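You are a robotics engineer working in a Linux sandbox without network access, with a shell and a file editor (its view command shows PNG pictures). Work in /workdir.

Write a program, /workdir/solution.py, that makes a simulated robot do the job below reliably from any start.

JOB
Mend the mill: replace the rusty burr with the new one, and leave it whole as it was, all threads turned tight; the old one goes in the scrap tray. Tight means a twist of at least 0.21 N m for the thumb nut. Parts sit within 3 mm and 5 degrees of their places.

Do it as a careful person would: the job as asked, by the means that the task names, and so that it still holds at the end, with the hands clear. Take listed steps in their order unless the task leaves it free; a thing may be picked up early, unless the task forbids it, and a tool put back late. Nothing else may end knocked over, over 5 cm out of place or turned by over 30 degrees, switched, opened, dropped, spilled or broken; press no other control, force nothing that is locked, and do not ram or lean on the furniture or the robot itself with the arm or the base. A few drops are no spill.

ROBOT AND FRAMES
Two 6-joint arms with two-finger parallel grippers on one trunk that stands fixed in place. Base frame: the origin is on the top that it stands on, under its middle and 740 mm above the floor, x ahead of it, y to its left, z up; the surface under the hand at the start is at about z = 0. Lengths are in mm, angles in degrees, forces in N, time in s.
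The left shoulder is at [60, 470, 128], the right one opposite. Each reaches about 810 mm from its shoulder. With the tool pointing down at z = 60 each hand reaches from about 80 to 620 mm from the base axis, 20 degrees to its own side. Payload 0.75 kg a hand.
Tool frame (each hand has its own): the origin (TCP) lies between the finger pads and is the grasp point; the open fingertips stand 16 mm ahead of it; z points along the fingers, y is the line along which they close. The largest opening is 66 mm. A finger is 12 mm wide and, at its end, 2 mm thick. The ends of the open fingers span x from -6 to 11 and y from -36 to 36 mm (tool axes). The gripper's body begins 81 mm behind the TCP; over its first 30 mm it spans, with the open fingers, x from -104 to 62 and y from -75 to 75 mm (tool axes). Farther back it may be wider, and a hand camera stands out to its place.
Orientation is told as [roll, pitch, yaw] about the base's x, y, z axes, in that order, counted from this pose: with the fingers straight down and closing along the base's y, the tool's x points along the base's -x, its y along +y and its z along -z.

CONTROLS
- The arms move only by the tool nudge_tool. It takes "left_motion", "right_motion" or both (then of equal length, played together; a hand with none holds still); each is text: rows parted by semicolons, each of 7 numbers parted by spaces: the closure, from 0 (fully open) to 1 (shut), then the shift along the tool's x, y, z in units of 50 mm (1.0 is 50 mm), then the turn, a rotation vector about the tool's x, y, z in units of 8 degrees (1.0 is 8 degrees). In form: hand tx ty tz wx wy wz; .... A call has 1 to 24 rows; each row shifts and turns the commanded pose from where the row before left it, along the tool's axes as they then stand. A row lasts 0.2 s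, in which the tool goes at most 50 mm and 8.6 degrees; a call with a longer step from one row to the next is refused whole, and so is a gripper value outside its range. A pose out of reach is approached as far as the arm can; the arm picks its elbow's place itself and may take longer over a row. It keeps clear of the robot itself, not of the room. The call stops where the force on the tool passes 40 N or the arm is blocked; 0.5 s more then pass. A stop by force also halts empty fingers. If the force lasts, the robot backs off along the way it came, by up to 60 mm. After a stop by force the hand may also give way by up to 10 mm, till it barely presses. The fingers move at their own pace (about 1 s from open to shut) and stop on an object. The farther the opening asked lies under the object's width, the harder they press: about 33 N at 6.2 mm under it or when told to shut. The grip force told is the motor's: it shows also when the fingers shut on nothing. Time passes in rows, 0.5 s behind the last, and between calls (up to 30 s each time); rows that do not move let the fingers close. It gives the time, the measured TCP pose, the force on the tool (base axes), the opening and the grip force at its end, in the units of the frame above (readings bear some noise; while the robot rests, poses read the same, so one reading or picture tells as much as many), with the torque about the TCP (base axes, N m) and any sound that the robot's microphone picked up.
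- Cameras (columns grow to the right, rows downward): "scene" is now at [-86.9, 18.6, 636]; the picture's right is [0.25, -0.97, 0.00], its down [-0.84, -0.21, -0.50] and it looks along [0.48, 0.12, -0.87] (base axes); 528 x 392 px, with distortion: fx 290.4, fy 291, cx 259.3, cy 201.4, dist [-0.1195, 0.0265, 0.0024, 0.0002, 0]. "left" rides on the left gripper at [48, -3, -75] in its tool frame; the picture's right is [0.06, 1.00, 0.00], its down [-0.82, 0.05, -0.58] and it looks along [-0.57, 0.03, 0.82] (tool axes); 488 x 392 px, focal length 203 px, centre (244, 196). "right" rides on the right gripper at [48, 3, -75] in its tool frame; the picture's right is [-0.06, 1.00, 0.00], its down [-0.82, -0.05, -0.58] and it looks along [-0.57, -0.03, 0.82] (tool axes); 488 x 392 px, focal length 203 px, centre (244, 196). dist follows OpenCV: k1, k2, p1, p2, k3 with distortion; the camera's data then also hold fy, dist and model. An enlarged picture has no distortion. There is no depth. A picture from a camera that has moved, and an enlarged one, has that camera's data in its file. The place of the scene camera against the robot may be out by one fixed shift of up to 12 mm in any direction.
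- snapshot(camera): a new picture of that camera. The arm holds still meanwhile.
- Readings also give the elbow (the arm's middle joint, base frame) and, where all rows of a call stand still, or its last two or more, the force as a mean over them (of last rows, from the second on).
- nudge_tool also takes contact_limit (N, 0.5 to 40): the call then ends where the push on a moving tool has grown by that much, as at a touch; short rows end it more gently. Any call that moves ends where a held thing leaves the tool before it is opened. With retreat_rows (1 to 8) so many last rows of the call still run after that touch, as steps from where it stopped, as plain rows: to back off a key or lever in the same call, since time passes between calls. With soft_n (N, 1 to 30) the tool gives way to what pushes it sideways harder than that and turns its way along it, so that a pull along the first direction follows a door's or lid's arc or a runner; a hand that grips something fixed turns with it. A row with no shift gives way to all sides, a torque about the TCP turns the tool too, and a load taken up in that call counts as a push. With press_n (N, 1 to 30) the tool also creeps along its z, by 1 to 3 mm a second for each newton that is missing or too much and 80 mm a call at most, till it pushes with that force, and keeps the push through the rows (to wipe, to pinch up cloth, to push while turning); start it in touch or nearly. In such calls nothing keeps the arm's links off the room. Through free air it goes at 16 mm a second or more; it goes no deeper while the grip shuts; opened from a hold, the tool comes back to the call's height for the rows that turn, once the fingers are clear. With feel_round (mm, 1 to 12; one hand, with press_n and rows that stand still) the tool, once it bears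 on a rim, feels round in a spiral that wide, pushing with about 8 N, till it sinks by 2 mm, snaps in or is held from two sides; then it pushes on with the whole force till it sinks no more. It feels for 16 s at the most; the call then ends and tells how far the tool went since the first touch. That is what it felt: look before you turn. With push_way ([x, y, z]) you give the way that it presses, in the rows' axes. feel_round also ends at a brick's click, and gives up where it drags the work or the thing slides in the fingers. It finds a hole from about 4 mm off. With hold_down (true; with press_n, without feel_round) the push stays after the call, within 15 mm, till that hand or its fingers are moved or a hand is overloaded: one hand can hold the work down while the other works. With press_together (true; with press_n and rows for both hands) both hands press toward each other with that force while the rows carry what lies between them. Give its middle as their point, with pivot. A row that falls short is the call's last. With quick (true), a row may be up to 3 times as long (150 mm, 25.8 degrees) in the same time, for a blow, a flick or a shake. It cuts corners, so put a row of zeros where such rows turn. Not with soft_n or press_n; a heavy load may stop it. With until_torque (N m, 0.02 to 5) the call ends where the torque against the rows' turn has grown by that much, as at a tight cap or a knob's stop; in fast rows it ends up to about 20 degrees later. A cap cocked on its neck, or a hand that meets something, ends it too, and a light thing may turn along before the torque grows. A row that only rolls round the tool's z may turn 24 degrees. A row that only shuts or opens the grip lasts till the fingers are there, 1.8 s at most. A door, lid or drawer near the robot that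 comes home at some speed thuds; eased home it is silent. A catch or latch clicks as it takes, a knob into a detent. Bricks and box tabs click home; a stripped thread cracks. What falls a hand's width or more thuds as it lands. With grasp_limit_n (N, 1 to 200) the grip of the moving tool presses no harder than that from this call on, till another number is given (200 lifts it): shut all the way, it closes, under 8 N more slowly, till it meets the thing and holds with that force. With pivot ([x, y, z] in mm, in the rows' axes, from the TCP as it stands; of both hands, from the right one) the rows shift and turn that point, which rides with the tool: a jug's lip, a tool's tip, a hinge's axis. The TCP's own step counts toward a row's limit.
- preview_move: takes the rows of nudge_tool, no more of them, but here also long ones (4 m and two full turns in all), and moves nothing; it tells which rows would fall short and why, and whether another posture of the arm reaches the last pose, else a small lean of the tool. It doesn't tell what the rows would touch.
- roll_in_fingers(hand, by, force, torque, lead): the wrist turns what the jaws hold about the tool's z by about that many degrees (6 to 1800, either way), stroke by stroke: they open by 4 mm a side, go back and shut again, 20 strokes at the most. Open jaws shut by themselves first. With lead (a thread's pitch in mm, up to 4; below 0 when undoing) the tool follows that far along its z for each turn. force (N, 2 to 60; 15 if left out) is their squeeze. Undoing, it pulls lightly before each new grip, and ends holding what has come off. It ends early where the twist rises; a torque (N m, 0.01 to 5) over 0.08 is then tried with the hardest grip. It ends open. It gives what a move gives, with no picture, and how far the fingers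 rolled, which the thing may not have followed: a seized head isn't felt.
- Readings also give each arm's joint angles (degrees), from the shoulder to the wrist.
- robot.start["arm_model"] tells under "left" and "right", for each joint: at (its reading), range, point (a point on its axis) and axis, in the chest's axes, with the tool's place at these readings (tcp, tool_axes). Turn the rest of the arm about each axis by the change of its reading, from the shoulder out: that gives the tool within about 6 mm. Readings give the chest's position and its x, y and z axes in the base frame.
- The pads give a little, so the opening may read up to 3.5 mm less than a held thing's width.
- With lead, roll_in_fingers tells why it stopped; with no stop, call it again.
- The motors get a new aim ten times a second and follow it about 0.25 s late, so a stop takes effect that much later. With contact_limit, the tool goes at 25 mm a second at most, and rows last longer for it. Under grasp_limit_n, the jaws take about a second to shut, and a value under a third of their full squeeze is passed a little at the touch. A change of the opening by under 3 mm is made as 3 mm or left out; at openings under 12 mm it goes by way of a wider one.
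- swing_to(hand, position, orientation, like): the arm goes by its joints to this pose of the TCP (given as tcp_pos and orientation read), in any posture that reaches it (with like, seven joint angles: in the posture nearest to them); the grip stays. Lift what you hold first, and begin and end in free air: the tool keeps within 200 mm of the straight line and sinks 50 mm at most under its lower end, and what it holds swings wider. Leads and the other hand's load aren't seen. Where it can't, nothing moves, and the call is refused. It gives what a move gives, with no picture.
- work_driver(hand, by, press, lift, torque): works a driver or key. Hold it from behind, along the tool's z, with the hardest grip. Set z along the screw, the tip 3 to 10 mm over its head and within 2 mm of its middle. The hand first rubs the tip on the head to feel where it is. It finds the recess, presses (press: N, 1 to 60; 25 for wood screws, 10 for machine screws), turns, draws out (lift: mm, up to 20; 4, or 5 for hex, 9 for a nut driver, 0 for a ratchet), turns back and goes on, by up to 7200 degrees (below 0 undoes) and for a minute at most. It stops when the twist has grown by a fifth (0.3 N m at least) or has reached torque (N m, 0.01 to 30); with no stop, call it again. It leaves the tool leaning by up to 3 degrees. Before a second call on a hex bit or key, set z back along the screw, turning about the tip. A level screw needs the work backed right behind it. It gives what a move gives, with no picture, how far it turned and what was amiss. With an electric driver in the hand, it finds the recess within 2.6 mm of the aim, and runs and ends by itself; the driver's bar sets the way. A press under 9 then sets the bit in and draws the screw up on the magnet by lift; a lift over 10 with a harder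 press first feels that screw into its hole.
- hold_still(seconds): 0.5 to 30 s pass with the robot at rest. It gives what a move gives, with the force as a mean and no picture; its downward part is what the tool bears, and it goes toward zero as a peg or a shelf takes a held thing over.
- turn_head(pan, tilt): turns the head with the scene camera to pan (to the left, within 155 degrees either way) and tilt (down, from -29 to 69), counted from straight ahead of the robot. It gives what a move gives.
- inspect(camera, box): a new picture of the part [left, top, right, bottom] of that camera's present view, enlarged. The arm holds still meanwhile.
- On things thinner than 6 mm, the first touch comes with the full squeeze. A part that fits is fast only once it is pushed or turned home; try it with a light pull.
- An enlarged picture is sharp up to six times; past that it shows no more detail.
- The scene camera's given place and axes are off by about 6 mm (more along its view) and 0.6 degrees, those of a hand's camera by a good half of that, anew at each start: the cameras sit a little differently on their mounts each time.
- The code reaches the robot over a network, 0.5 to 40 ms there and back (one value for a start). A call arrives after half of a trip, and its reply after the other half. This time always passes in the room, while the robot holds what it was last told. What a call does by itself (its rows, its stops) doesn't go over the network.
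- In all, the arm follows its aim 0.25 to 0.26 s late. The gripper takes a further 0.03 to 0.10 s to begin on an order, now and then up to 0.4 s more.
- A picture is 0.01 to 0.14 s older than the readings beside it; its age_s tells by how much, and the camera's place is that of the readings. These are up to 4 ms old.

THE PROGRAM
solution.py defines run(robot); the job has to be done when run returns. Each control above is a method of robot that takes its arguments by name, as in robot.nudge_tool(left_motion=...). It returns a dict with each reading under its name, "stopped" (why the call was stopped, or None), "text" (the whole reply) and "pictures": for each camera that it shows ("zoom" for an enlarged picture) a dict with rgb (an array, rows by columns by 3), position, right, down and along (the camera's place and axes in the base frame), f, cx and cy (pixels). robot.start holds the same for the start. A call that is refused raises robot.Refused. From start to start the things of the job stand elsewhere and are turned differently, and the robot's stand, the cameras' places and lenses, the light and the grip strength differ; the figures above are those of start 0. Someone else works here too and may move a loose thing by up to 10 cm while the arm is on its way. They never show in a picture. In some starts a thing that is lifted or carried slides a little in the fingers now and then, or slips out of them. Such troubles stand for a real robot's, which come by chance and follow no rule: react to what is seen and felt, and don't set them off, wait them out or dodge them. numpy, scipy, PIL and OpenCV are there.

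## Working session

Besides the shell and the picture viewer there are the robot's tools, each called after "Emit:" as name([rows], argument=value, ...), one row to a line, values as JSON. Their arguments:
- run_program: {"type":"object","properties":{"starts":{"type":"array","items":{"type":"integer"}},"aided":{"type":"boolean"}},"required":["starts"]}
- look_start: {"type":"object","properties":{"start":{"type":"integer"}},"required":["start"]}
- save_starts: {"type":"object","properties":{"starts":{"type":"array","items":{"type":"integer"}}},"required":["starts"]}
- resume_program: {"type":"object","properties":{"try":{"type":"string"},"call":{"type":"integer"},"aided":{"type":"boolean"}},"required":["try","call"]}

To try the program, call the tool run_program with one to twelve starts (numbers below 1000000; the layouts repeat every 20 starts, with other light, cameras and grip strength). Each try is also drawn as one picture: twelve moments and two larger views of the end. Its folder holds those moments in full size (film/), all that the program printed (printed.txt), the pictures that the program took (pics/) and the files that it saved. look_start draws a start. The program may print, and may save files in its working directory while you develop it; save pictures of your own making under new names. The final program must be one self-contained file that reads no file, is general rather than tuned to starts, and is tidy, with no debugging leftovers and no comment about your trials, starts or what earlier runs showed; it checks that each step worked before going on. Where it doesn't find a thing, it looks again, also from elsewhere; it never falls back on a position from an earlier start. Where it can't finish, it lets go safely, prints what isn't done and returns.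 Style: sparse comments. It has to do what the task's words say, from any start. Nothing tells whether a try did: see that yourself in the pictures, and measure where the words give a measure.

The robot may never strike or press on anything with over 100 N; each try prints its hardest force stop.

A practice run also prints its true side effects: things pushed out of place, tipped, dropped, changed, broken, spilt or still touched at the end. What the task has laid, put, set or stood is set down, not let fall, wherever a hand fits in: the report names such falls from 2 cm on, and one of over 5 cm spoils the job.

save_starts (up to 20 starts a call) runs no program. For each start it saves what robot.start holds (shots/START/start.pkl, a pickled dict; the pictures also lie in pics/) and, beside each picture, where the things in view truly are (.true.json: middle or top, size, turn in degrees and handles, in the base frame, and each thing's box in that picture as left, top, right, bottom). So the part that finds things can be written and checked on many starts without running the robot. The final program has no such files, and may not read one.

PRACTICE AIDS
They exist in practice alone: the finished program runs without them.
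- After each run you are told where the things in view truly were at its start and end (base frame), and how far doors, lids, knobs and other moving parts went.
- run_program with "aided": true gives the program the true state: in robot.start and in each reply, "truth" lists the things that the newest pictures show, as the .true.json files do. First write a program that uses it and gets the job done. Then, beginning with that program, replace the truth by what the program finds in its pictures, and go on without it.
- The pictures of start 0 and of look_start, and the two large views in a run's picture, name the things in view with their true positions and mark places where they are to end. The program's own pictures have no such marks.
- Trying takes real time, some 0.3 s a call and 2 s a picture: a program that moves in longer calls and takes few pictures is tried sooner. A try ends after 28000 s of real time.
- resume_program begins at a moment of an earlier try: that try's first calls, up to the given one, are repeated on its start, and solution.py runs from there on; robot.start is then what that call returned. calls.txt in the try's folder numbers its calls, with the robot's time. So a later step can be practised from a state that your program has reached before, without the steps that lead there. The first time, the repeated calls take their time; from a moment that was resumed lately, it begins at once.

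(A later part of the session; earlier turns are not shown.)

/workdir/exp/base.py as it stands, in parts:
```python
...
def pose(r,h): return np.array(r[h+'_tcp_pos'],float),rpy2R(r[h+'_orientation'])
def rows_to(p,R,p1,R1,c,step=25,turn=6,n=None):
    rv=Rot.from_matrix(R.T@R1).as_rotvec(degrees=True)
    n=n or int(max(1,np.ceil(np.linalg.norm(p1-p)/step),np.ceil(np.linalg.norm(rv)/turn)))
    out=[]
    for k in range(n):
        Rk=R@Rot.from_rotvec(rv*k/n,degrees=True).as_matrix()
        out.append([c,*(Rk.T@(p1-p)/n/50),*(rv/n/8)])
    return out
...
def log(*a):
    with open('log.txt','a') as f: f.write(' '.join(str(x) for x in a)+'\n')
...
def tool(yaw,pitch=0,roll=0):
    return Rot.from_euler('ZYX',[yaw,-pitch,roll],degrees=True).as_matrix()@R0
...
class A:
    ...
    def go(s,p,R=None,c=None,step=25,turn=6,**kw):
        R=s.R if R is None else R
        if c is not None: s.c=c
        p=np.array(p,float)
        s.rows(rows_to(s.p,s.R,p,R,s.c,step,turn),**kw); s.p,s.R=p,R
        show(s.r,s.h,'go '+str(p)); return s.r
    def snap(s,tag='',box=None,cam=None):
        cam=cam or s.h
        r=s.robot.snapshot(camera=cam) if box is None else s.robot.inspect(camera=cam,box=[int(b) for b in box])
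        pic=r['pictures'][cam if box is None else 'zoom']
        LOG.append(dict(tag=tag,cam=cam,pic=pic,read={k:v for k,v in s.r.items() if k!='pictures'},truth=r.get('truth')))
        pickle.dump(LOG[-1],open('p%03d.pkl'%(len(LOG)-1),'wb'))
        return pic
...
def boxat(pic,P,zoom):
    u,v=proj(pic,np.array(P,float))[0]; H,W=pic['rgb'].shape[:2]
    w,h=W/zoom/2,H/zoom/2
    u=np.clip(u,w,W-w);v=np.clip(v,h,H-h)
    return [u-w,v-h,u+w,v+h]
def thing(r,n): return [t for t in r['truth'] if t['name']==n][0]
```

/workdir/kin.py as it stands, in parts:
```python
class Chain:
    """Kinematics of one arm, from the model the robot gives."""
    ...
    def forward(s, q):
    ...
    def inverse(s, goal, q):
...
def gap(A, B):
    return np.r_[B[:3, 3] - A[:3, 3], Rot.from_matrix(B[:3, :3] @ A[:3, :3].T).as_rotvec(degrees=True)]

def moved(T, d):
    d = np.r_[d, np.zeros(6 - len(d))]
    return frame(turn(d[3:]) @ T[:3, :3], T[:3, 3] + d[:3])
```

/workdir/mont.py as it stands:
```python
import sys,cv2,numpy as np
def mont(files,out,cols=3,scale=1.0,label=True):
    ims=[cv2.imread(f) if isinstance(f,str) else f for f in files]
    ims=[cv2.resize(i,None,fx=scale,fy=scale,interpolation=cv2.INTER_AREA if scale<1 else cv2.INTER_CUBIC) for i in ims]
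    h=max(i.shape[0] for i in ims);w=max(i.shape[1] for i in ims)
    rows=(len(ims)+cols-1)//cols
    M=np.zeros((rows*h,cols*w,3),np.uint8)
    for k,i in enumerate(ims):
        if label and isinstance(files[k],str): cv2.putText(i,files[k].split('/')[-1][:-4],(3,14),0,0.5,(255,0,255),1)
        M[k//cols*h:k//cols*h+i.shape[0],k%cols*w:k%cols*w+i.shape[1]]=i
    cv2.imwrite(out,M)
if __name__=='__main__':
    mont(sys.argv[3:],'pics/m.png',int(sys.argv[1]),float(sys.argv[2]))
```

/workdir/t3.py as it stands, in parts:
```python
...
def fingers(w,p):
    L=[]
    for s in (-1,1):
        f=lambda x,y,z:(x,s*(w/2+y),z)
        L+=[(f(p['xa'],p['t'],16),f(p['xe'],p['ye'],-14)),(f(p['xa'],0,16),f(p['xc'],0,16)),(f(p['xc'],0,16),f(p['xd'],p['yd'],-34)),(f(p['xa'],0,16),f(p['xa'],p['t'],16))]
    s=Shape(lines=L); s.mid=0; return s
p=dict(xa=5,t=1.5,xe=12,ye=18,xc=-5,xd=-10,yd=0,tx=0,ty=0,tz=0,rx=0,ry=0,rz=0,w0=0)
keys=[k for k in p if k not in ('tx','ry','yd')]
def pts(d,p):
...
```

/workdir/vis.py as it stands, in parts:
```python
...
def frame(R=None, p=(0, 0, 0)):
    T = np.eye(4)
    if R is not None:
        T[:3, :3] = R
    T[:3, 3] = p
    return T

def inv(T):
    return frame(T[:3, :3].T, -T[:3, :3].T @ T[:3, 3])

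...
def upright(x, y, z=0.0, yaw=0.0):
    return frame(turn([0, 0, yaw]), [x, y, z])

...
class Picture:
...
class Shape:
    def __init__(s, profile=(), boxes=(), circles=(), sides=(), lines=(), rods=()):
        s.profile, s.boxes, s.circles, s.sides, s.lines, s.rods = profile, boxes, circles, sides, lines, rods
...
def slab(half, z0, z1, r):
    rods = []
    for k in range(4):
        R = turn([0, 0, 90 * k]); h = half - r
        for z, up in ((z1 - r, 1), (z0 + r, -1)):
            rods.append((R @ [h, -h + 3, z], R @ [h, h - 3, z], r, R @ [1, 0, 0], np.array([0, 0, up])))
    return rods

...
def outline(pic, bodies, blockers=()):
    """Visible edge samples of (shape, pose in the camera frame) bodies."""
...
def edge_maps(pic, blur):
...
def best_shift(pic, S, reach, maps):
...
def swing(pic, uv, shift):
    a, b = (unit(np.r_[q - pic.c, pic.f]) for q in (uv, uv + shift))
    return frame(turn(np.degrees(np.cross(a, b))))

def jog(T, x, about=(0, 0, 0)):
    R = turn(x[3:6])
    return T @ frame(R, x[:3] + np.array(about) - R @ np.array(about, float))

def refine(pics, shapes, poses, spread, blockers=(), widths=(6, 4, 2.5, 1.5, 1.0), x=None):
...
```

View /workdir/pics/m.png

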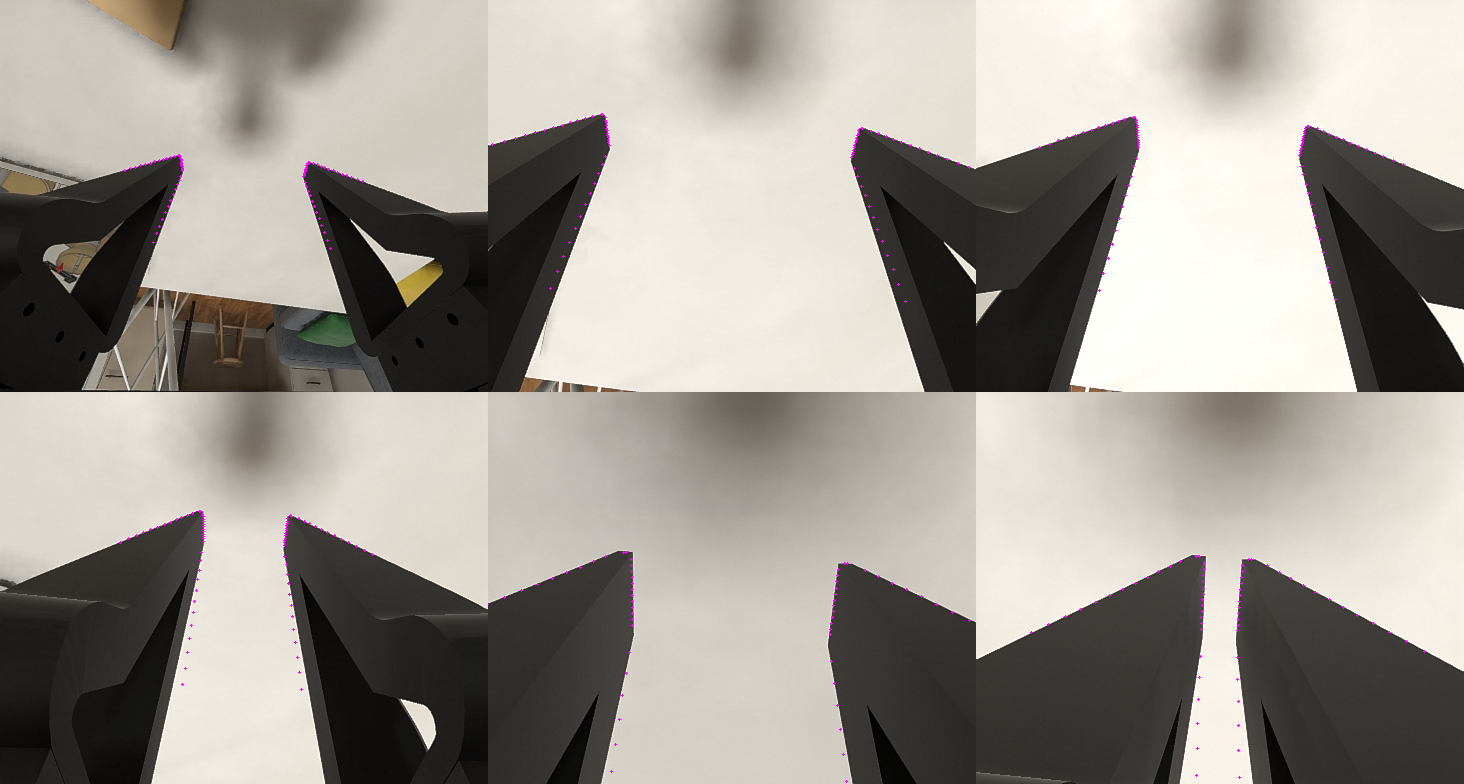

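```bash
cd /workdir; sed -i "s/not in ('tx','ry','yd')/not in ('tx','ry')/; s/xd=-10,yd=0/xd=-8,yd=3/" t3.py; cat >> t3.py <<'E'
F=fingers(66,p); out=[]
for s in range(20):
    d=pickle.load(open(f'shots/{s}/start.pkl','rb'))
    for h in ('left','right'):
        pic=Picture(d['pictures'][h]); pp,R=pose(d,h); T=inv(pic.T)@frame(R,pp)
        S=outline(pic,[(F,T)]); dd,sc=best_shift(pic,S,15,edge_maps(pic,1)); T=frame(p=np.r_[dd*100/pic.f,0])@T
        x,sc,_=refine([pic],[F],lambda x:[frame(p=x[:3])@jog(T,np.r_[0,0,0,x[3:]])],[4,4,8,.4,.4,.4],widths=(4,3,2,1.5,1,1))
        C=inv(frame(p=x[:3])@jog(T,np.r_[0,0,0,x[3:]])); out.append(np.r_[C[:3,3],x[3:],sc])
out=np.array(out); print(np.c_[out[::2],out[1::2]]); print(np.median(out[::2],0),np.median(out[1::2],0))
E
python3 t3.py | tail -24
```

```text
 [  0.     0.     0.     1.  ]]
[66.0, 66.0, 43.9, 43.9, 22.1, 22.1, 22.1, 4.1, 4.1, 4.1]
[0.99 0.97 0.96 0.93 0.97 0.98 0.97 0.95 0.98 0.98] {'xa': 8.87, 't': 1.53, 'xe': 14.27, 'ye': 15.93, 'xc': -1.12, 'xd': -19.45, 'yd': 5.19, 'tx': 0.0, 'ty': -0.01, 'tz': -5.89, 'rx': -0.12, 'ry': 0.0, 'rz': 0.0, 'w0': -0.27}
[[ 50.02  -0.64 -73.17   0.17  -0.05  -0.15   0.77  44.75  -1.91 -69.23  -0.35  -0.12   0.45   0.9 ]
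 [ 48.1   -1.78 -75.19  -0.16   0.     0.29   0.9   46.44   3.32 -75.63  -0.11  -0.06   0.24   0.91]
 [ 45.33  -0.75 -74.2    0.13  -0.02  -0.07   0.92  48.11   6.92 -77.75  -0.06  -0.05  -0.04   0.92]
 [ 45.2   -1.98 -73.82   0.03  -0.14   0.14   0.95  48.41   5.28 -76.2   -0.03  -0.05   0.01   0.96]
 [ 48.66  -2.88 -74.69   0.22   0.    -0.3    0.95  49.78   1.93 -78.92  -0.1   -0.08  -0.05   0.96]
 [ 48.95  -2.28 -72.39  -0.03  -0.07   0.     0.98  51.32   2.23 -78.01  -0.07  -0.08  -0.09   0.95]
 [ 48.29  -2.29 -75.97   0.24   0.02  -0.25   0.95  45.69   3.86 -73.61   0.08  -0.01  -0.22   0.88]
 [ 48.75  -0.48 -72.76  -0.17  -0.05   0.39   0.96  41.91  -2.6  -71.19   0.07  -0.12  -0.34   0.92]
 [ 50.11  -6.75 -78.34  -0.13  -0.04   0.22   0.96  49.24   1.86 -74.68  -0.02  -0.01   0.05   0.92]
 [ 47.98  -4.34 -69.41  -0.09  -0.08   0.16   0.92  46.77   4.52 -70.14  -0.25  -0.06   0.27   0.93]
 [ 49.05  -4.74 -72.51  -0.05  -0.14   0.2    0.93  48.28   0.98 -77.21  -0.04  -0.07   0.11   0.95]
 [ 49.91  -2.79 -70.6    0.11  -0.02  -0.8    0.73  48.07  -2.43 -71.91  -0.01   0.04  -0.15   0.79]
 [ 52.5   -3.64 -70.98   0.06  -0.03  -0.65   0.8   48.48   5.25 -79.14   0.14  -0.14  -0.16   0.92]
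 [ 45.54  -1.34 -74.78  -0.08  -0.08   0.2    0.96  44.39   3.44 -73.78  -0.12  -0.19  -0.12   0.88]
 [ 47.09  -3.85 -70.75   0.01  -0.02   0.07   0.94  48.84   5.42 -73.63   0.01  -0.03  -0.15   0.84]
 [ 47.27  -8.13 -80.63  -0.03  -0.     0.08   0.97  49.54   2.81 -72.56  -0.1    0.01   0.02   0.95]
 [ 47.55  -1.82 -77.67   0.03  -0.05   0.06   0.98  49.13   1.42 -73.68   0.04  -0.06  -0.2    0.97]
 [ 47.48   0.11 -73.75  -0.03   0.06   0.04   0.93  44.44   5.51 -73.3    0.08  -0.12  -0.11   0.92]
 [ 45.97  -0.8  -68.75  -0.1   -0.05   0.01   0.9   47.64   1.66 -70.85  -0.04  -0.04  -0.26   0.96]
 [ 47.23  -3.72 -73.26   0.03  -0.02   0.17   0.95  52.1    0.02 -78.52   0.08  -0.04  -0.06   0.96]]
[ 48.04  -2.29 -73.51  -0.01  -0.03   0.06   0.94] [ 48.19   2.52 -73.73  -0.03  -0.06  -0.07   0.92]
```

```bash
cd /workdir; cat > exp/e4.py <<'E'
def path(a,Ts):
    rows=[]
    for T in Ts:
        rows+=rows_to(a.p,a.R,T[:3,3],T[:3,:3],a.c,50,8.5); a.p,a.R=T[:3,3].copy(),T[:3,:3].copy()
    a.rows(rows)
def run(robot):
    a=A(robot,'left'); ch=Chain(robot.start,'left'); az=-65
    a.go([330,150,260],tool(-90)); 
    a.snap('grip',[130,0,330,150],'scene')
    a.go([330,150,260],tool(0)); a.snap('grip',[130,0,330,150],'scene')
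    a.go([216,131,260],tool(az))
    T0=frame(a.R,a.p); q0=ch.inverse(T0,np.array(a.r['left_joint angles'])[ch.use]); J=ch.forward(q0)[1]
    for n,amp in ((2,1.5),(6,1.5)):
      off=J@np.array([1,-1,-1,1,1,1])*amp
      for k in range(12):
        T=moved(T0,[0.25*k,0,0])
        path(a,[moved(T,off),moved(T,off)]+[moved(T,off*(1-(i+1)/n)) for i in range(n)])
        p,R=pose(a.r,'left'); g=gap(T,frame(R,p)); a.r=robot.hold_still(seconds=2); p,R=pose(a.r,'left')
        log('app',n,k,g,gap(T,frame(R,p))[:3],a.r['left_joint angles'])
    for k in range(24):
        path(a,[moved(T0,J@np.array([1,-1,-1,1,1,1])*0.07*k)])
        log('ramp',k,np.array(a.r['left_joint angles'])[ch.use]-q0,a.r['left_tcp_pos'])
E
cat vis.py kin.py exp/base.py exp/e4.py > solution.py
```

```text
(no output)
```

Emit:
run_program(starts=[0])

```text
start 0: the program ran to its end; ended at 129 s after 77 calls; force stops 0; side effects: none; picture: runs/007_start0/film.png
truly, at the start (base frame, mm): coffee mill middle [216.0, 131.0, 99.0], turned -82.0 degrees; new burr middle [223.0, 348.0, 23.0], turned 4.0 degrees; ring burr middle [216.0, 131.0, 110.0], turned -82.0 degrees; bean hopper middle [216.0, 131.0, 145.0], turned -82.0 degrees; mill crank middle [222.0, 89.0, 196.0], turned -82.0 degrees; thumb nut middle [216.0, 131.0, 196.0], turned -82.0 degrees; rusty burr middle [216.0, 131.0, 111.0], turned -82.0 degrees; mill scrap top [301.0, -48.0, 4.0], turned -77.0 degrees; small yellow t-shirt middle [298.0, -461.0, 32.0], its own corners (two of the hem, then the upper outer ends) [[219.0, -465.0, 1.0], [291.0, -457.0, 1.0], [347.0, -559.0, 1.0], [243.0, -384.0, 1.0]], the middle of its top edge [382.0, -484.0, 5.0], 21% lying open; spare part board middle [252.0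, 314.0, 5.0], turned -102.0 degrees; coffee mill leaflet middle [548.0, 131.0, 133.0], turned -95.0 degrees
truly, at the end (base frame, mm): coffee mill middle [216.0, 131.0, 99.0], turned -82.0 degrees; new burr middle [223.0, 348.0, 23.0], turned 4.0 degrees; ring burr middle [216.0, 131.0, 110.0], turned -82.0 degrees; bean hopper middle [216.0, 131.0, 145.0], turned -82.0 degrees; mill crank middle [222.0, 89.0, 196.0], turned -82.0 degrees; thumb nut middle [216.0, 131.0, 196.0], turned -82.0 degrees; rusty burr middle [216.0, 131.0, 111.0], turned -82.0 degrees; mill scrap top [301.0, -48.0, 4.0], turned -77.0 degrees; small yellow t-shirt middle [298.0, -461.0, 32.0], its own corners (two of the hem, then the upper outer ends) [[219.0, -465.0, 1.0], [291.0, -457.0, 1.0], [347.0, -559.0, 1.0], [243.0, -384.0, 1.0]], the middle of its top edge [382.0, -484.0, 5.0], 21% lying open; scrap tray middle [301.0, -48.0, 12.0], turned -77.0 degrees; spare part board middle [252.0, 314.0, 5.0], turned -102.0 degrees; coffee mill leaflet middle [548.0, 131.0, 133.0], turned -95.0 degrees
```

```bash
cd /workdir; D=$(ls -d runs/* | tail -1); echo $D; grep -v '^go' $D/log.txt; python3 mont.py 2 1 $(ls $D/pics/*.png | tail -n +4 | head -12)
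```

```text
runs/007_start0
app 2 0 [-2.6  -1.9   3.2  -0.15 -0.62 -0.1 ] [-2.1 -1.6  2.8] [66.0, 3.0, 0.0, 79.8, -0.6, 97.0, 0.7]
app 2 1 [-1.85 -1.9   3.4   0.08 -0.18 -0.2 ] [-1.75 -2.    3.  ] [65.7, 3.3, 0.0, 79.3, -0.2, 97.4, 0.4]
app 2 2 [-1.6  -1.2   4.6  -0.37 -0.39  0.3 ] [-1.3 -1.3  3.3] [65.6, 3.0, 0.0, 79.6, -0.2, 97.1, 0.8]
app 2 3 [-0.45 -0.2   1.9   0.04 -0.31  0.2 ] [-0.65  0.1   1.1 ] [65.4, 3.0, 0.0, 80.0, -0.3, 96.9, 0.4]
app 2 4 [-0.8   0.    2.8  -0.23 -0.22  0.1 ] [-0.4  0.   2. ] [65.3, 2.9, 0.0, 80.0, -0.1, 96.9, 0.4]
app 2 5 [-1.75  0.7   1.   -0.01 -0.22  0.3 ] [-1.05  0.8   0.6 ] [65.4, 2.9, 0.0, 80.3, -0.4, 96.8, 0.6]
app 2 6 [-3.2   0.5   3.   -0.28 -0.57  0.2 ] [-3.1  0.5  2.5] [65.7, 2.6, 0.0, 80.3, -0.5, 96.8, 0.9]
app 2 7 [-1.35  1.7   4.1  -0.05 -0.36  0.3 ] [-0.95  1.6   3.2 ] [65.3, 2.8, 0.0, 79.9, -0.3, 97.3, 0.5]
app 2 8 [-1.4   0.6   3.9   0.08 -0.4   0.2 ] [-1.6  0.8  3.2] [65.4, 3.0, 0.0, 79.7, -0.5, 97.4, 0.5]
app 2 9 [ 0.45  0.2   3.7  -0.01 -0.45  0.2 ] [0.85 0.3  3.1 ] [65.2, 3.2, 0.0, 79.4, -0.6, 97.3, 0.2]
app 2 10 [-2.4   0.3   2.    0.04 -0.31  0.  ] [-2.2  0.5  1.5] [65.4, 3.0, 0.0, 80.0, -0.4, 97.0, 0.3]
app 2 11 [-0.85  0.8   2.6  -0.19 -0.31 -0.2 ] [0.15 1.4  1.4 ] [65.0, 2.9, 0.0, 80.1, -0.4, 96.8, -0.2]
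app 6 0 [-0.9   0.3   1.4  -0.1  -0.27 -0.1 ] [-0.3  0.6  1.3] [65.5, 2.8, 0.0, 80.2, -0.4, 96.9, 0.3]
app 6 1 [-0.75 -0.4   4.3   0.04 -0.31  0.1 ] [-0.15  0.    3.7 ] [65.4, 3.1, 0.0, 79.4, -0.3, 97.5, 0.6]
app 6 2 [-0.5  -1.    4.4  -0.05 -0.36  0.1 ] [-0.4 -0.8  3.9] [65.5, 3.2, 0.0, 79.3, -0.3, 97.4, 0.5]
app 6 3 [-1.35 -0.9   3.6  -0.01 -0.22 -0.2 ] [-0.55 -0.6   2.9 ] [65.4, 3.2, 0.0, 79.5, -0.2, 97.3, 0.2]
app 6 4 [-0.3   0.1   4.1  -0.05 -0.13 -0.1 ] [0.4 0.6 3.2] [65.2, 3.2, 0.0, 79.4, -0.3, 97.5, 0.1]
app 6 5 [-0.15  0.    3.2   0.04 -0.31  0.  ] [0.15 0.1  2.3 ] [65.3, 3.2, 0.0, 79.5, -0.4, 97.3, 0.2]
app 6 6 [-0.3   0.4   2.8  -0.05 -0.36  0.  ] [-0.2  0.5  2.3] [65.2, 3.0, 0.0, 79.8, -0.3, 97.1, 0.2]
app 6 7 [-1.05  0.2   4.3  -0.1  -0.27  0.  ] [-0.25  0.6   3.6 ] [65.2, 3.0, 0.0, 79.5, -0.4, 97.4, 0.2]
app 6 8 [-1.5   0.2   3.6   0.04 -0.31  0.  ] [-1.2  0.7  2.6] [65.3, 3.1, 0.0, 79.7, -0.4, 97.3, 0.2]
app 6 9 [-1.35 -0.3   3.   -0.15 -0.4  -0.1 ] [-1.25 -0.3   2.5 ] [65.3, 3.1, 0.0, 79.7, -0.4, 97.0, 0.1]
app 6 10 [-0.1  -0.8   4.1  -0.19 -0.31 -0.1 ] [-0.2 -0.8  3.6] [65.1, 3.3, 0.0, 79.2, -0.2, 97.3, 0.0]
app 6 11 [-1.05 -0.5   3.6   0.04 -0.31 -0.1 ] [-0.95 -0.5   3.2 ] [65.3, 3.4, 0.0, 79.1, -0.3, 97.6, 0.1]
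ramp 0 [ 0.01  0.35 -1.06 -0.3   0.77  0.15] [217.4, 130.5, 263.1]
ramp 1 [ 0.31  0.35 -0.86 -0.3   0.67  0.35] [215.7, 130.2, 262.3]
ramp 2 [ 0.31  0.35 -0.76 -0.3   0.67  0.45] [215.3, 130.0, 262.2]
ramp 3 [ 0.41  0.35 -0.76 -0.3   0.67  0.45] [214.8, 129.8, 262.1]
ramp 4 [ 0.51  0.35 -0.76 -0.3   0.67  0.55] [214.4, 129.6, 262.1]
ramp 5 [ 0.61  0.35 -0.76 -0.3   0.67  0.65] [213.7, 129.3, 262.2]
ramp 6 [ 0.71  0.35 -0.76 -0.3   0.87  0.75] [213.0, 129.5, 262.1]
ramp 7 [ 0.71  0.35 -0.76 -0.1   0.87  0.75] [212.5, 129.4, 262.1]
ramp 8 [ 0.71  0.25 -0.76 -0.1   0.87  0.75] [212.5, 129.4, 262.1]
ramp 9 [ 0.91  0.25 -0.76 -0.1   1.07  0.95] [210.5, 129.3, 262.4]
ramp 10 [ 0.91  0.25 -0.76 -0.1   1.07  0.95] [210.4, 129.4, 262.5]
ramp 11 [ 0.91  0.25 -0.76  0.1   1.07  0.95] [209.7, 129.1, 262.7]
ramp 12 [ 1.21  0.25 -0.76  0.1   1.07  1.25] [208.0, 128.7, 262.9]
ramp 13 [ 1.31  0.15 -0.76  0.1   1.17  1.35] [207.7, 128.3, 263.0]
ramp 14 [ 1.31  0.05 -0.86  0.1   1.27  1.35] [206.8, 128.9, 263.8]
ramp 15 [ 1.41  0.05 -0.96  0.1   1.47  1.45] [206.0, 129.0, 265.0]
ramp 16 [ 1.51 -0.25 -1.06  0.4   1.57  1.55] [204.5, 129.3, 267.3]
ramp 17 [ 1.51 -0.25 -1.16  0.4   1.57  1.55] [204.6, 129.1, 267.8]
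ramp 18 [ 1.51 -0.25 -1.16  0.4   1.57  1.55] [204.6, 129.0, 268.1]
ramp 19 [ 1.51 -0.25 -1.26  0.6   1.57  1.55] [204.2, 128.7, 268.5]
ramp 20 [ 1.51 -0.35 -1.46  0.6   1.77  1.55] [203.7, 128.6, 269.7]
ramp 21 [ 1.61 -0.35 -1.76  0.8   1.87  1.65] [203.0, 128.1, 271.4]
ramp 22 [ 1.61 -0.35 -1.76  0.8   1.97  1.65] [202.7, 128.0, 271.7]
ramp 23 [ 1.91 -0.35 -1.86  0.8   2.07  1.85] [201.2, 127.6, 272.2]
```

View /workdir/pics/m.png

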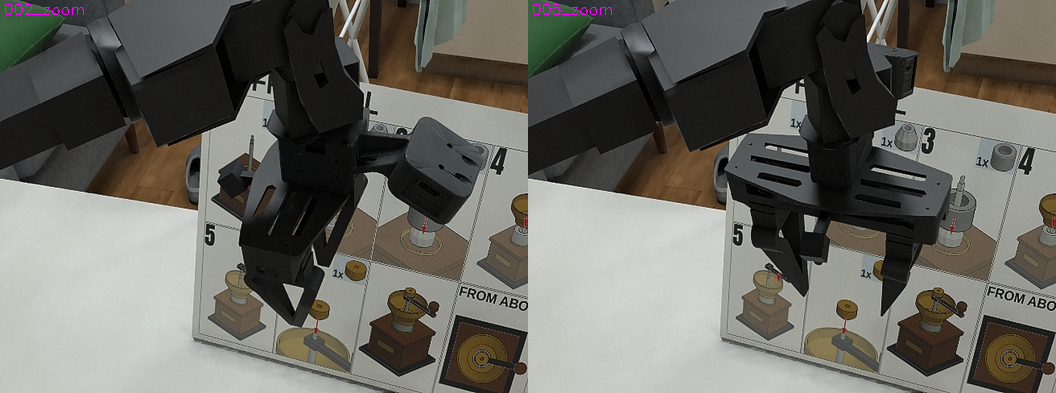

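```bash
cd /workdir; cat > exp/e5.py <<'E'
def run(robot):
    m=np.array(thing(robot.start,'coffee mill')['centre']); m[2]=0
    for h in ('left','right'):
        a=A(robot,h); sh=np.array([60,470 if h=='left' else -470,0]); d=m-sh; az=np.degrees(np.arctan2(d[1],d[0])); D=np.hypot(*d[:2]); u=d/D
        ch=Chain(robot.start,h); home=(a.p.copy(),a.R.copy())
        park=sh+[200,0,300]
        a.go(park,tool(0)); a.go(sh+[260,-np.sign(sh[1])*60,250],tool(0)); a.snap('fing',[122,98,366,294]); a.go(park)
    for h in ('left','right'):
        a=A(robot,h); sh=np.array([60,470 if h=='left' else -470,0]); d=m-sh; az=np.degrees(np.arctan2(d[1],d[0])); D=np.hypot(*d[:2]); u=d/D
        ch=Chain(robot.start,h); a.p,a.R=sh+[200,0,300.],tool(0); park=a.p.copy()
        v=np.array([-u[1],u[0],0])
        for back,side,z,pitch,yaw in [(130,0,320,0,0),(60,0,270,0,0),(0,0,250,0,0),(0,0,250,0,60),(0,0,250,0,-60),(0,0,250,20,0),(0,0,320,20,0),(0,0,250,40,0),(120,0,250,40,0),(120,0,250,15,0),(180,80,250,15,-25),(180,-80,250,15,25),(220,0,130,30,0),(250,0,200,0,0),(200,0,350,0,0)]:
            p=m-u*back+v*side+[0,0,z]; R=tool(az+yaw,pitch)
            q=ch.inverse(frame(R,p),np.array(a.r[h+'_joint angles'])[ch.use])
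            if q is None or (q<ch.range[:,0]+3).any() or (q>ch.range[:,1]-3).any() or q[2]<30: continue
            a.go(p,R); a.r=robot.hold_still(seconds=1)
            pic=a.snap('cal'); a.snap('calz',boxat(pic,m+[0,0,130],1.8))
        a.go(np.r_[a.p[:2],330]); a.go(park,tool(0))
    pickle.dump(robot.start,open('start.pkl','wb'))
E
cat vis.py kin.py exp/base.py exp/e5.py > solution.py
```

```text
(no output)
```

Emit:
run_program(starts=[5,11], aided=true)

```text
start 5: the program ran to its end; ended at 111 s after 112 calls; force stops 0; side effects: none; picture: runs/008_start5/film.png
truly, at the start (base frame, mm): coffee mill middle [180.0, 75.0, 99.0], turned -95.0 degrees; new burr middle [229.0, 230.0, 23.0], turned -61.0 degrees; ring burr middle [180.0, 75.0, 110.0], turned -95.0 degrees; bean hopper middle [180.0, 75.0, 145.0], turned -95.0 degrees; mill crank middle [176.0, 32.0, 196.0], turned -95.0 degrees; thumb nut middle [180.0, 75.0, 196.0], turned -95.0 degrees; rusty burr middle [180.0, 75.0, 111.0], turned -95.0 degrees; mill scrap top [248.0, -124.0, 4.0], turned -95.0 degrees; scrap tray middle [248.0, -124.0, 12.0], turned -95.0 degrees; spare part board middle [264.0, 236.0, 5.0], turned -87.0 degrees; coffee mill leaflet middle [525.0, -85.0, 133.0], turned -101.0 degrees
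truly, at the end (base frame, mm): coffee mill middle [180.0, 75.0, 99.0], turned -95.0 degrees; new burr middle [229.0, 230.0, 23.0], turned -61.0 degrees; ring burr middle [180.0, 75.0, 110.0], turned -95.0 degrees; bean hopper middle [180.0, 75.0, 145.0], turned -95.0 degrees; mill crank middle [176.0, 32.0, 196.0], turned -95.0 degrees; thumb nut middle [180.0, 75.0, 196.0], turned -95.0 degrees; rusty burr middle [180.0, 75.0, 111.0], turned -95.0 degrees; mill scrap top [248.0, -124.0, 4.0], turned -95.0 degrees; small yellow t-shirt middle [298.0, -561.0, 32.0], its own corners (two of the hem, then the upper outer ends) [[219.0, -565.0, 1.0], [291.0, -557.0, 1.0], [347.0, -659.0, 1.0], [243.0, -484.0, 1.0]], the middle of its top edge [382.0, -583.0, 5.0], 21% lying open; spare part board middle [264.0, 236.0, 5.0], turned -87.0 degrees

start 11: the program ran to its end; ended at 110 s after 120 calls; force stops 0; side effects: none; picture: runs/008_start11/film.png
truly, at the start (base frame, mm): coffee mill middle [237.0, -22.0, 99.0], turned -74.0 degrees; new burr middle [320.0, 131.0, 23.0], turned 164.0 degrees; ring burr middle [237.0, -22.0, 110.0], turned -74.0 degrees; bean hopper middle [237.0, -22.0, 145.0], turned -74.0 degrees; mill crank middle [249.0, -63.0, 196.0], turned -74.0 degrees; thumb nut middle [237.0, -22.0, 196.0], turned -74.0 degrees; rusty burr middle [237.0, -22.0, 111.0], turned -74.0 degrees; mill scrap top [309.0, -221.0, 4.0], turned -94.0 degrees; scrap tray middle [309.0, -221.0, 12.0], turned -94.0 degrees; spare part board middle [295.0, 170.0, 5.0], turned -90.0 degrees
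truly, at the end (base frame, mm): coffee mill middle [237.0, -22.0, 99.0], turned -74.0 degrees; new burr middle [320.0, 131.0, 23.0], turned 164.0 degrees; ring burr middle [237.0, -22.0, 110.0], turned -74.0 degrees; bean hopper middle [237.0, -22.0, 145.0], turned -74.0 degrees; mill crank middle [249.0, -63.0, 196.0], turned -74.0 degrees; thumb nut middle [237.0, -22.0, 196.0], turned -74.0 degrees; rusty burr middle [237.0, -22.0, 111.0], turned -74.0 degrees; mill scrap top [309.0, -221.0, 4.0], turned -94.0 degrees; small yellow t-shirt middle [348.0, -611.0, 32.0], its own corners (two of the hem, then the upper outer ends) [[269.0, -615.0, 1.0], [341.0, -607.0, 1.0], [397.0, -709.0, 1.0], [294.0, -534.0, 1.0]], the middle of its top edge [432.0, -633.0, 5.0], 21% lying open; scrap tray middle [309.0, -221.0, 12.0], turned -94.0 degrees; spare part board middle [295.0, 170.0, 5.0], turned -90.0 degrees
```

```bash
cd /workdir; cat > shapes.py <<'E'

def fingers(width):
    lines = []
    for s in (-1, 1):
        a, b, c, d, e = ([x, s * (width / 2 - 0.13 + y), z] for x, y, z in
                         ((14.3, 15.9, -15), (8.9, 1.5, 15), (8.9, 0, 15), (-1.1, 0, 15), (-19.4, 5.2, -35)))
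        lines += [(a, b), (c, d), (d, e)]
    return Shape(lines=lines, mid=0)

def finger_block(width):
    boxes = []
    for x0, x1, y1, z0, z1 in ((-5, 11.5, 7.5, 6, 16), (-9, 13.5, 13, -4, 6), (-13, 15, 18, -15, -4), (-21, 19, 28, -35, -15), (-32, 24, 50, -70, -35)):
        y0 = width / 2 - 0.8
        boxes += [((x0, y0, z0), (x1, y0 + y1, z1)), ((x0, -y0 - y1, z0), (x1, -y0, z1))]
    return Shape(boxes=boxes)

MILL = Shape(profile=[(31.4, 93), (31.4, 97), (28, 97), (28, 93)],
             boxes=[((-74, -74, 0), (74, 74, 9)), ((-57, -57, 0), (57, 57, 86)), ((-62, -62, 86), (62, 62, 92))],
             circles=[(31.4, 97), (31.4, 93)], rods=slab(75, 0, 10, 3) + slab(63, 85, 93, 3), mid=90)
SHAFT = Shape(profile=[(5, 93), (5, 178), (3, 178), (3, 198), (0, 198)], sides=[(5, 128, 5, 176)], mid=150)
RING = Shape(profile=[(27, 0), (27, 34), (15.5, 34), (15.5, 30)], circles=[(27, 34), (15.5, 34), (27, 0)], sides=[(27, 1, 27, 33)], mid=30)
HOPPER = Shape(profile=[(30.6, 0), (30.6, 8), (52, 37), (52, 51), (49, 51), (49, 37), (30.5, 8.1), (19, 8.1)],
               circles=[(52, 51), (49, 51), (52, 37), (49, 37), (30.5, 8.1), (19, 8.1), (30.6, 0), (30.6, 8)],
               sides=[(52, 37, 52, 51), (30.6, 8, 52, 37), (30.6, 0, 30.6, 8)], mid=40)
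NUT = Shape(profile=[(8, 0), (8, 5), (13.9, 5), (13.9, 16), (3.2, 16), (3.2, 0)], circles=[(13.9, 16), (3.2, 16), (13.9, 5)],
            sides=[(13.9, 5, 13.9, 16), (8, 0, 8, 5)], mid=16)
CRANK = Shape(boxes=[((-10, -10, 0), (10, 10, 10)), ((0, -7, 3), (92, 7, 8)), ((72, -11, 10), (94, 11, 35))],
              lines=[((12, 7, 8), (70, 7, 8)), ((12, -7, 8), (70, -7, 8))], mid=10)
E
sed -i 's/lines=(), rods=()):/lines=(), rods=(), mid=0):\n        s.mid = mid/' vis.py
cat > t4.py <<'E'
import pickle,glob,json,sys
for f in ('vis.py','kin.py','shapes.py','exp/base.py'): exec(open(f).read())
from scipy.optimize import least_squares
from mont import mont
def show(pic,bodies,bl=()):
    im=pic.rgb[:,:,::-1].copy()
    for u in outline(pic,bodies,bl)[:,4:6]: cv2.circle(im,tuple(np.round(u).astype(int).tolist()),1,(255,0,255),-1)
    return im
stack=[(MILL,0),(SHAFT,0),(RING,93),(HOPPER,119),(CRANK,178),(NUT,188)]
sh=[s for s,z in stack]; ps=lambda T:[T@upright(0,0,z) for s,z in stack]
OUT={};ims=[]
for run in ('008_start5','008_start11'):
    D=[pickle.load(open(f,'rb')) for f in sorted(glob.glob(f'runs/{run}/p0*.pkl'))]
    st=pickle.load(open(f'runs/{run}/start.pkl','rb')); t=thing(st,'coffee mill'); M=upright(*t['centre'][:2],0,t['yaw'])
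    for h in ('left','right'):
        d=[d for d in D if d['cam']==h]; pic=Picture(d[0]['pic']); p,R=pose(d[0]['read'],h); T=inv(pic.T)@frame(R,p); F=fingers(66)
        S=outline(pic,[(F,T)]); dd,sc=best_shift(pic,S,30,edge_maps(pic,2)); T=frame(p=np.r_[dd*100/pic.f,0])@T
        f=lambda x:[frame(p=x[:3])@jog(T,np.r_[0,0,0,x[3:]])]
        x,sc,_=refine([pic],[F],f,[4,4,8,.4,.4,.4],widths=(8,6,4,3,2,1.5,1,1)); X=inv(f(x)[0]); print(run,h,X[:3,3],x[3:],sc)
        BL=[(finger_block(66),inv(X))]; obs=[]
        for a,b in zip(d[1::2],d[2::2]):
            pic,z=Picture(a['pic']),Picture(b['pic']); p,R=pose(a['read'],h); maps=edge_maps(pic,1.5); c=[]
            for yaw in (-8,-4,0,4,8):
                T=inv(frame(R,p)@X)@M@upright(0,0,0,yaw)
                for it in range(2):
                    S=outline(pic,list(zip(sh,ps(T))),BL); dd,sc=best_shift(pic,S,40 if it==0 else 8,maps); T=swing(pic,S[:,4:6].mean(0),dd)@T
                c.append((sc,T))
            T=max(c,key=lambda c:c[0])[1]; f=lambda x:ps(jog(T,x,(0,0,150)))
            x,s1,_=refine([pic],sh,f,[10,10,10,4,4,4],BL,(4,3,2,1.5)); x,s2,_=refine([pic,z],sh,f,[10,10,10,4,4,4],BL,(2,1.5,1,1),x)
            C=M@inv(f(x)[0]); Tt=C@inv(X); print('  %.2f %.2f'%(s1,s2),p,gap(frame(R,p),Tt))
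            obs.append((frame(R,p),np.array(a['read'][h+'_joint angles']),Tt,s2))
        OUT[run,h]=(obs,st)
pickle.dump(OUT,open('cal.pkl','wb'))
E
time python3 t4.py
```

```text
008_start5 left [ 48.91  -2.22 -73.05] [ 0.02 -0.03 -0.03] 0.9768635277655999
  0.80 0.71 [141.1 200.6 319.3] [-0.92 -1.88 -0.63  0.07 -0.2   1.24]
  0.81 0.73 [161.4 134.3 269. ] [-0.62 -1.37 -1.34 -0.04 -0.18  0.89]
  0.81 0.76 [178.9  77.4 248.7] [-0.42 -1.48 -1.71 -0.08 -0.13  0.67]
  0.80 0.73 [180.3  75.7 249.1] [-0.29 -1.3  -1.57 -0.35 -0.16  1.27]
  0.83 0.78 [180.4  75.5 249. ] [-0.76 -1.37 -1.6   0.07 -0.36  0.86]
  0.77 0.67 [180.9  73.8 244. ] [-0.58 -1.94 -0.83  0.03  0.27  0.76]
  0.80 0.74 [179.1  78.6 318.4] [-0.61 -2.42 -0.57  0.02  0.17  0.88]
  0.82 0.73 [179.7  73.9 245.2] [-0.56 -1.64 -0.25 -0.36  0.51  1.81]
  0.83 0.80 [146.1 190.3 248. ] [ 0.38 -1.54 -0.58 -0.42  0.48  0.18]
  0.79 0.74 [145.2 193.2 246.8] [ 0.24 -1.72 -0.72 -0.12  0.07  0.68]
  0.86 0.80 [205.2 270.  250.2] [ 0.23 -0.69 -0.75  0.14  0.    0.92]
  0.85 0.78 [ 52.8 226.7 246.4] [-0.58 -1.09 -0.29 -0.48  0.29  0.59]
  0.81 0.78 [117.1 284.2 130.2] [ 1.55 -0.69 -1.   -0.64  0.44  0.1 ]
  0.85 0.79 [106.5 315.9 197.3] [ 0.16 -1.01 -1.42 -0.2  -0.11  0.93]
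  0.80 0.69 [120.4 269.  348.1] [-2.32 -1.59 -0.08 -0.02 -0.09  1.54]
008_start5 right [ 51.15   2.48 -79.12] [-0.06 -0.08 -0.22] 0.9576222429193123
  0.79 0.67 [152.  -53.2 320.2] [ 0.93 -3.32  2.66  0.17  2.9  -0.34]
  0.72 0.64 [181.   74.6 251.9] [ 0.26 -2.65  2.82  0.26  3.21 -2.26]
  0.77 0.67 [181.2  76.3 239.9] [ 2.39 -2.36  2.4   0.54  3.59  1.62]
  0.79 0.71 [154.7 -41.2 244.7] [ 0.27 -2.02  1.92  0.85  3.51 -2.17]
  0.77 0.70 [153.5 -44.7 250.5] [-1.8  -2.05  2.85  0.39  3.23 -1.71]
  0.82 0.71 [ 62.2 -81.  246.5] [-1.83 -3.8   2.63 -0.16  3.34 -1.89]
  0.78 0.71 [ 218.2 -121.2  249.6] [-3.56 -0.98  4.47  0.93  2.93 -1.96]
  0.81 0.73 [ 132.9 -140.3  129.2] [-1.54 -1.99  0.52  0.88  3.13 -3.02]
  0.82 0.73 [ 125.5 -171.9  200.6] [-3.98 -2.09  2.95  0.42  3.02 -2.23]
  0.78 0.68 [ 136.4 -122.8  350.7] [-1.02 -3.11  3.55  0.2   2.81 -0.71]
008_start11 left [ 49.76  -1.43 -71.35] [-0.28 -0.06 -1.37] 0.7362565273050159
  0.79 0.69 [193.9 100.5 315.7] [-7.79 -1.81  9.15 -1.34  0.97  0.97]
  0.78 0.69 [216.5  35.  265.4] [-6.76 -1.79 10.19 -0.89  1.16  0.8 ]
  0.76 0.65 [237.2 -24.2 234.5] [-7.47  1.43  8.92 -1.36  1.45  0.7 ]
  0.75 0.72 [236.8 -23.7 314. ] [-7.3   1.59  9.79 -1.44  1.23  0.14]
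  0.77 0.68 [238.1 -24.8 235.6] [-7.55  5.06  7.73 -1.84  1.42  1.08]
  0.78 0.76 [198.2  89.  242.8] [-9.    4.95  6.63 -2.01  1.33  1.6 ]
  0.76 0.70 [196.6  92.6 244.2] [-8.69  0.79  8.61 -1.64  1.2   1.38]
  0.80 0.71 [253.5 172.2 244.3] [-6.97  2.6   9.31 -1.68  0.57  1.93]
  0.82 0.74 [101.6 121.3 243.8] [-12.26  -0.56   7.76  -1.4    1.57   1.35]
  0.79 0.82 [162.6 184.7 126. ] [-8.81  3.16  6.9  -1.82  1.2   1.91]
  0.84 0.80 [152.2 215.5 195.6] [-10.06  -1.48   7.33  -1.71   0.93   1.79]
  0.79 0.68 [168.6 166.1 345.9] [-8.5  -1.32  9.49 -1.44  0.9   0.91]
008_start11 right [ 48.     2.02 -73.26] [0.19 0.06 0.2 ] 0.7296424478589154
  0.82 0.76 [ 187.5 -143.6  318.6] [ 2.12 -1.11  7.56 -0.15 -2.42 -4.47]
  0.80 0.71 [213.7 -79.1 270.1] [ 2.98 -1.02  6.56 -0.1  -2.43 -3.18]
  0.79 0.75 [235.8 -22.4 249.6] [ 0.76 -0.14  6.25 -0.1  -2.44 -3.87]
  0.75 0.72 [236.3 -21.6 248.9] [ 4.42  2.55  6.35 -0.12 -2.08 -3.76]
  0.79 0.72 [236.6 -21.7 249.1] [-2.97  1.16  6.08 -0.12 -2.49 -3.38]
  0.76 0.67 [237.3 -20.2 241.6] [ 0.17 -2.23  5.27  0.22 -1.18 -1.23]
  0.82 0.78 [236.7 -22.2 318.6] [ 0.63 -2.21  5.85  0.4  -0.86 -3.53]
  0.86 0.79 [237.5 -20.3 243. ] [-2.47 -3.64  3.58  0.99  0.06  2.86]
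  0.82 0.72 [ 194.5 -132.   248. ] [ 0.55 -4.77  3.88  0.9   0.25 -1.57]
  0.79 0.73 [ 192.5 -135.2  248. ] [ 2.71 -2.69  6.09  0.19 -1.32 -3.18]
  0.83 0.73 [  97.  -158.2  247.5] [ 0.63 -1.77  8.53  1.49 -1.44 -2.84]
  0.83 0.76 [ 244.2 -219.7  249. ] [ 5.49 -3.96  5.31 -1.27 -1.17 -3.46]
  0.81 0.77 [ 158.5 -225.8  129.3] [-1.84 -4.67  4.27  0.94 -0.46 -2.51]
  0.84 0.74 [ 145.6 -256.6  198.5] [ 7.63 -3.21  7.88 -0.21 -2.36 -2.66]
  0.82 0.73 [ 162.6 -209.5  349.1] [ 4.45 -2.12  7.81 -0.03 -2.31 -4.18]
real	0m15.821s
user	0m15.734s
sys	0m0.203s
```

```bash
cd /workdir; sed -i 's/^        BL=\[(finger_block(66),inv(X))\]; obs=\[\]/        BL=[(finger_block(66),inv(X))]; obs=[]; ims.append(show(pic,[(F,inv(X))])) if "11" in run else 0/; s/^            obs.append((frame/            if "11" in run and h=="right" and len(obs) in (2,5,6,7): ims.append(show(z,list(zip(sh,f(x))),BL))\n            obs.append((frame/' t4.py; echo "mont(ims,'pics/m.png',3)" >> t4.py; python3 t4.py >/dev/null
```

```text
(no output)
```

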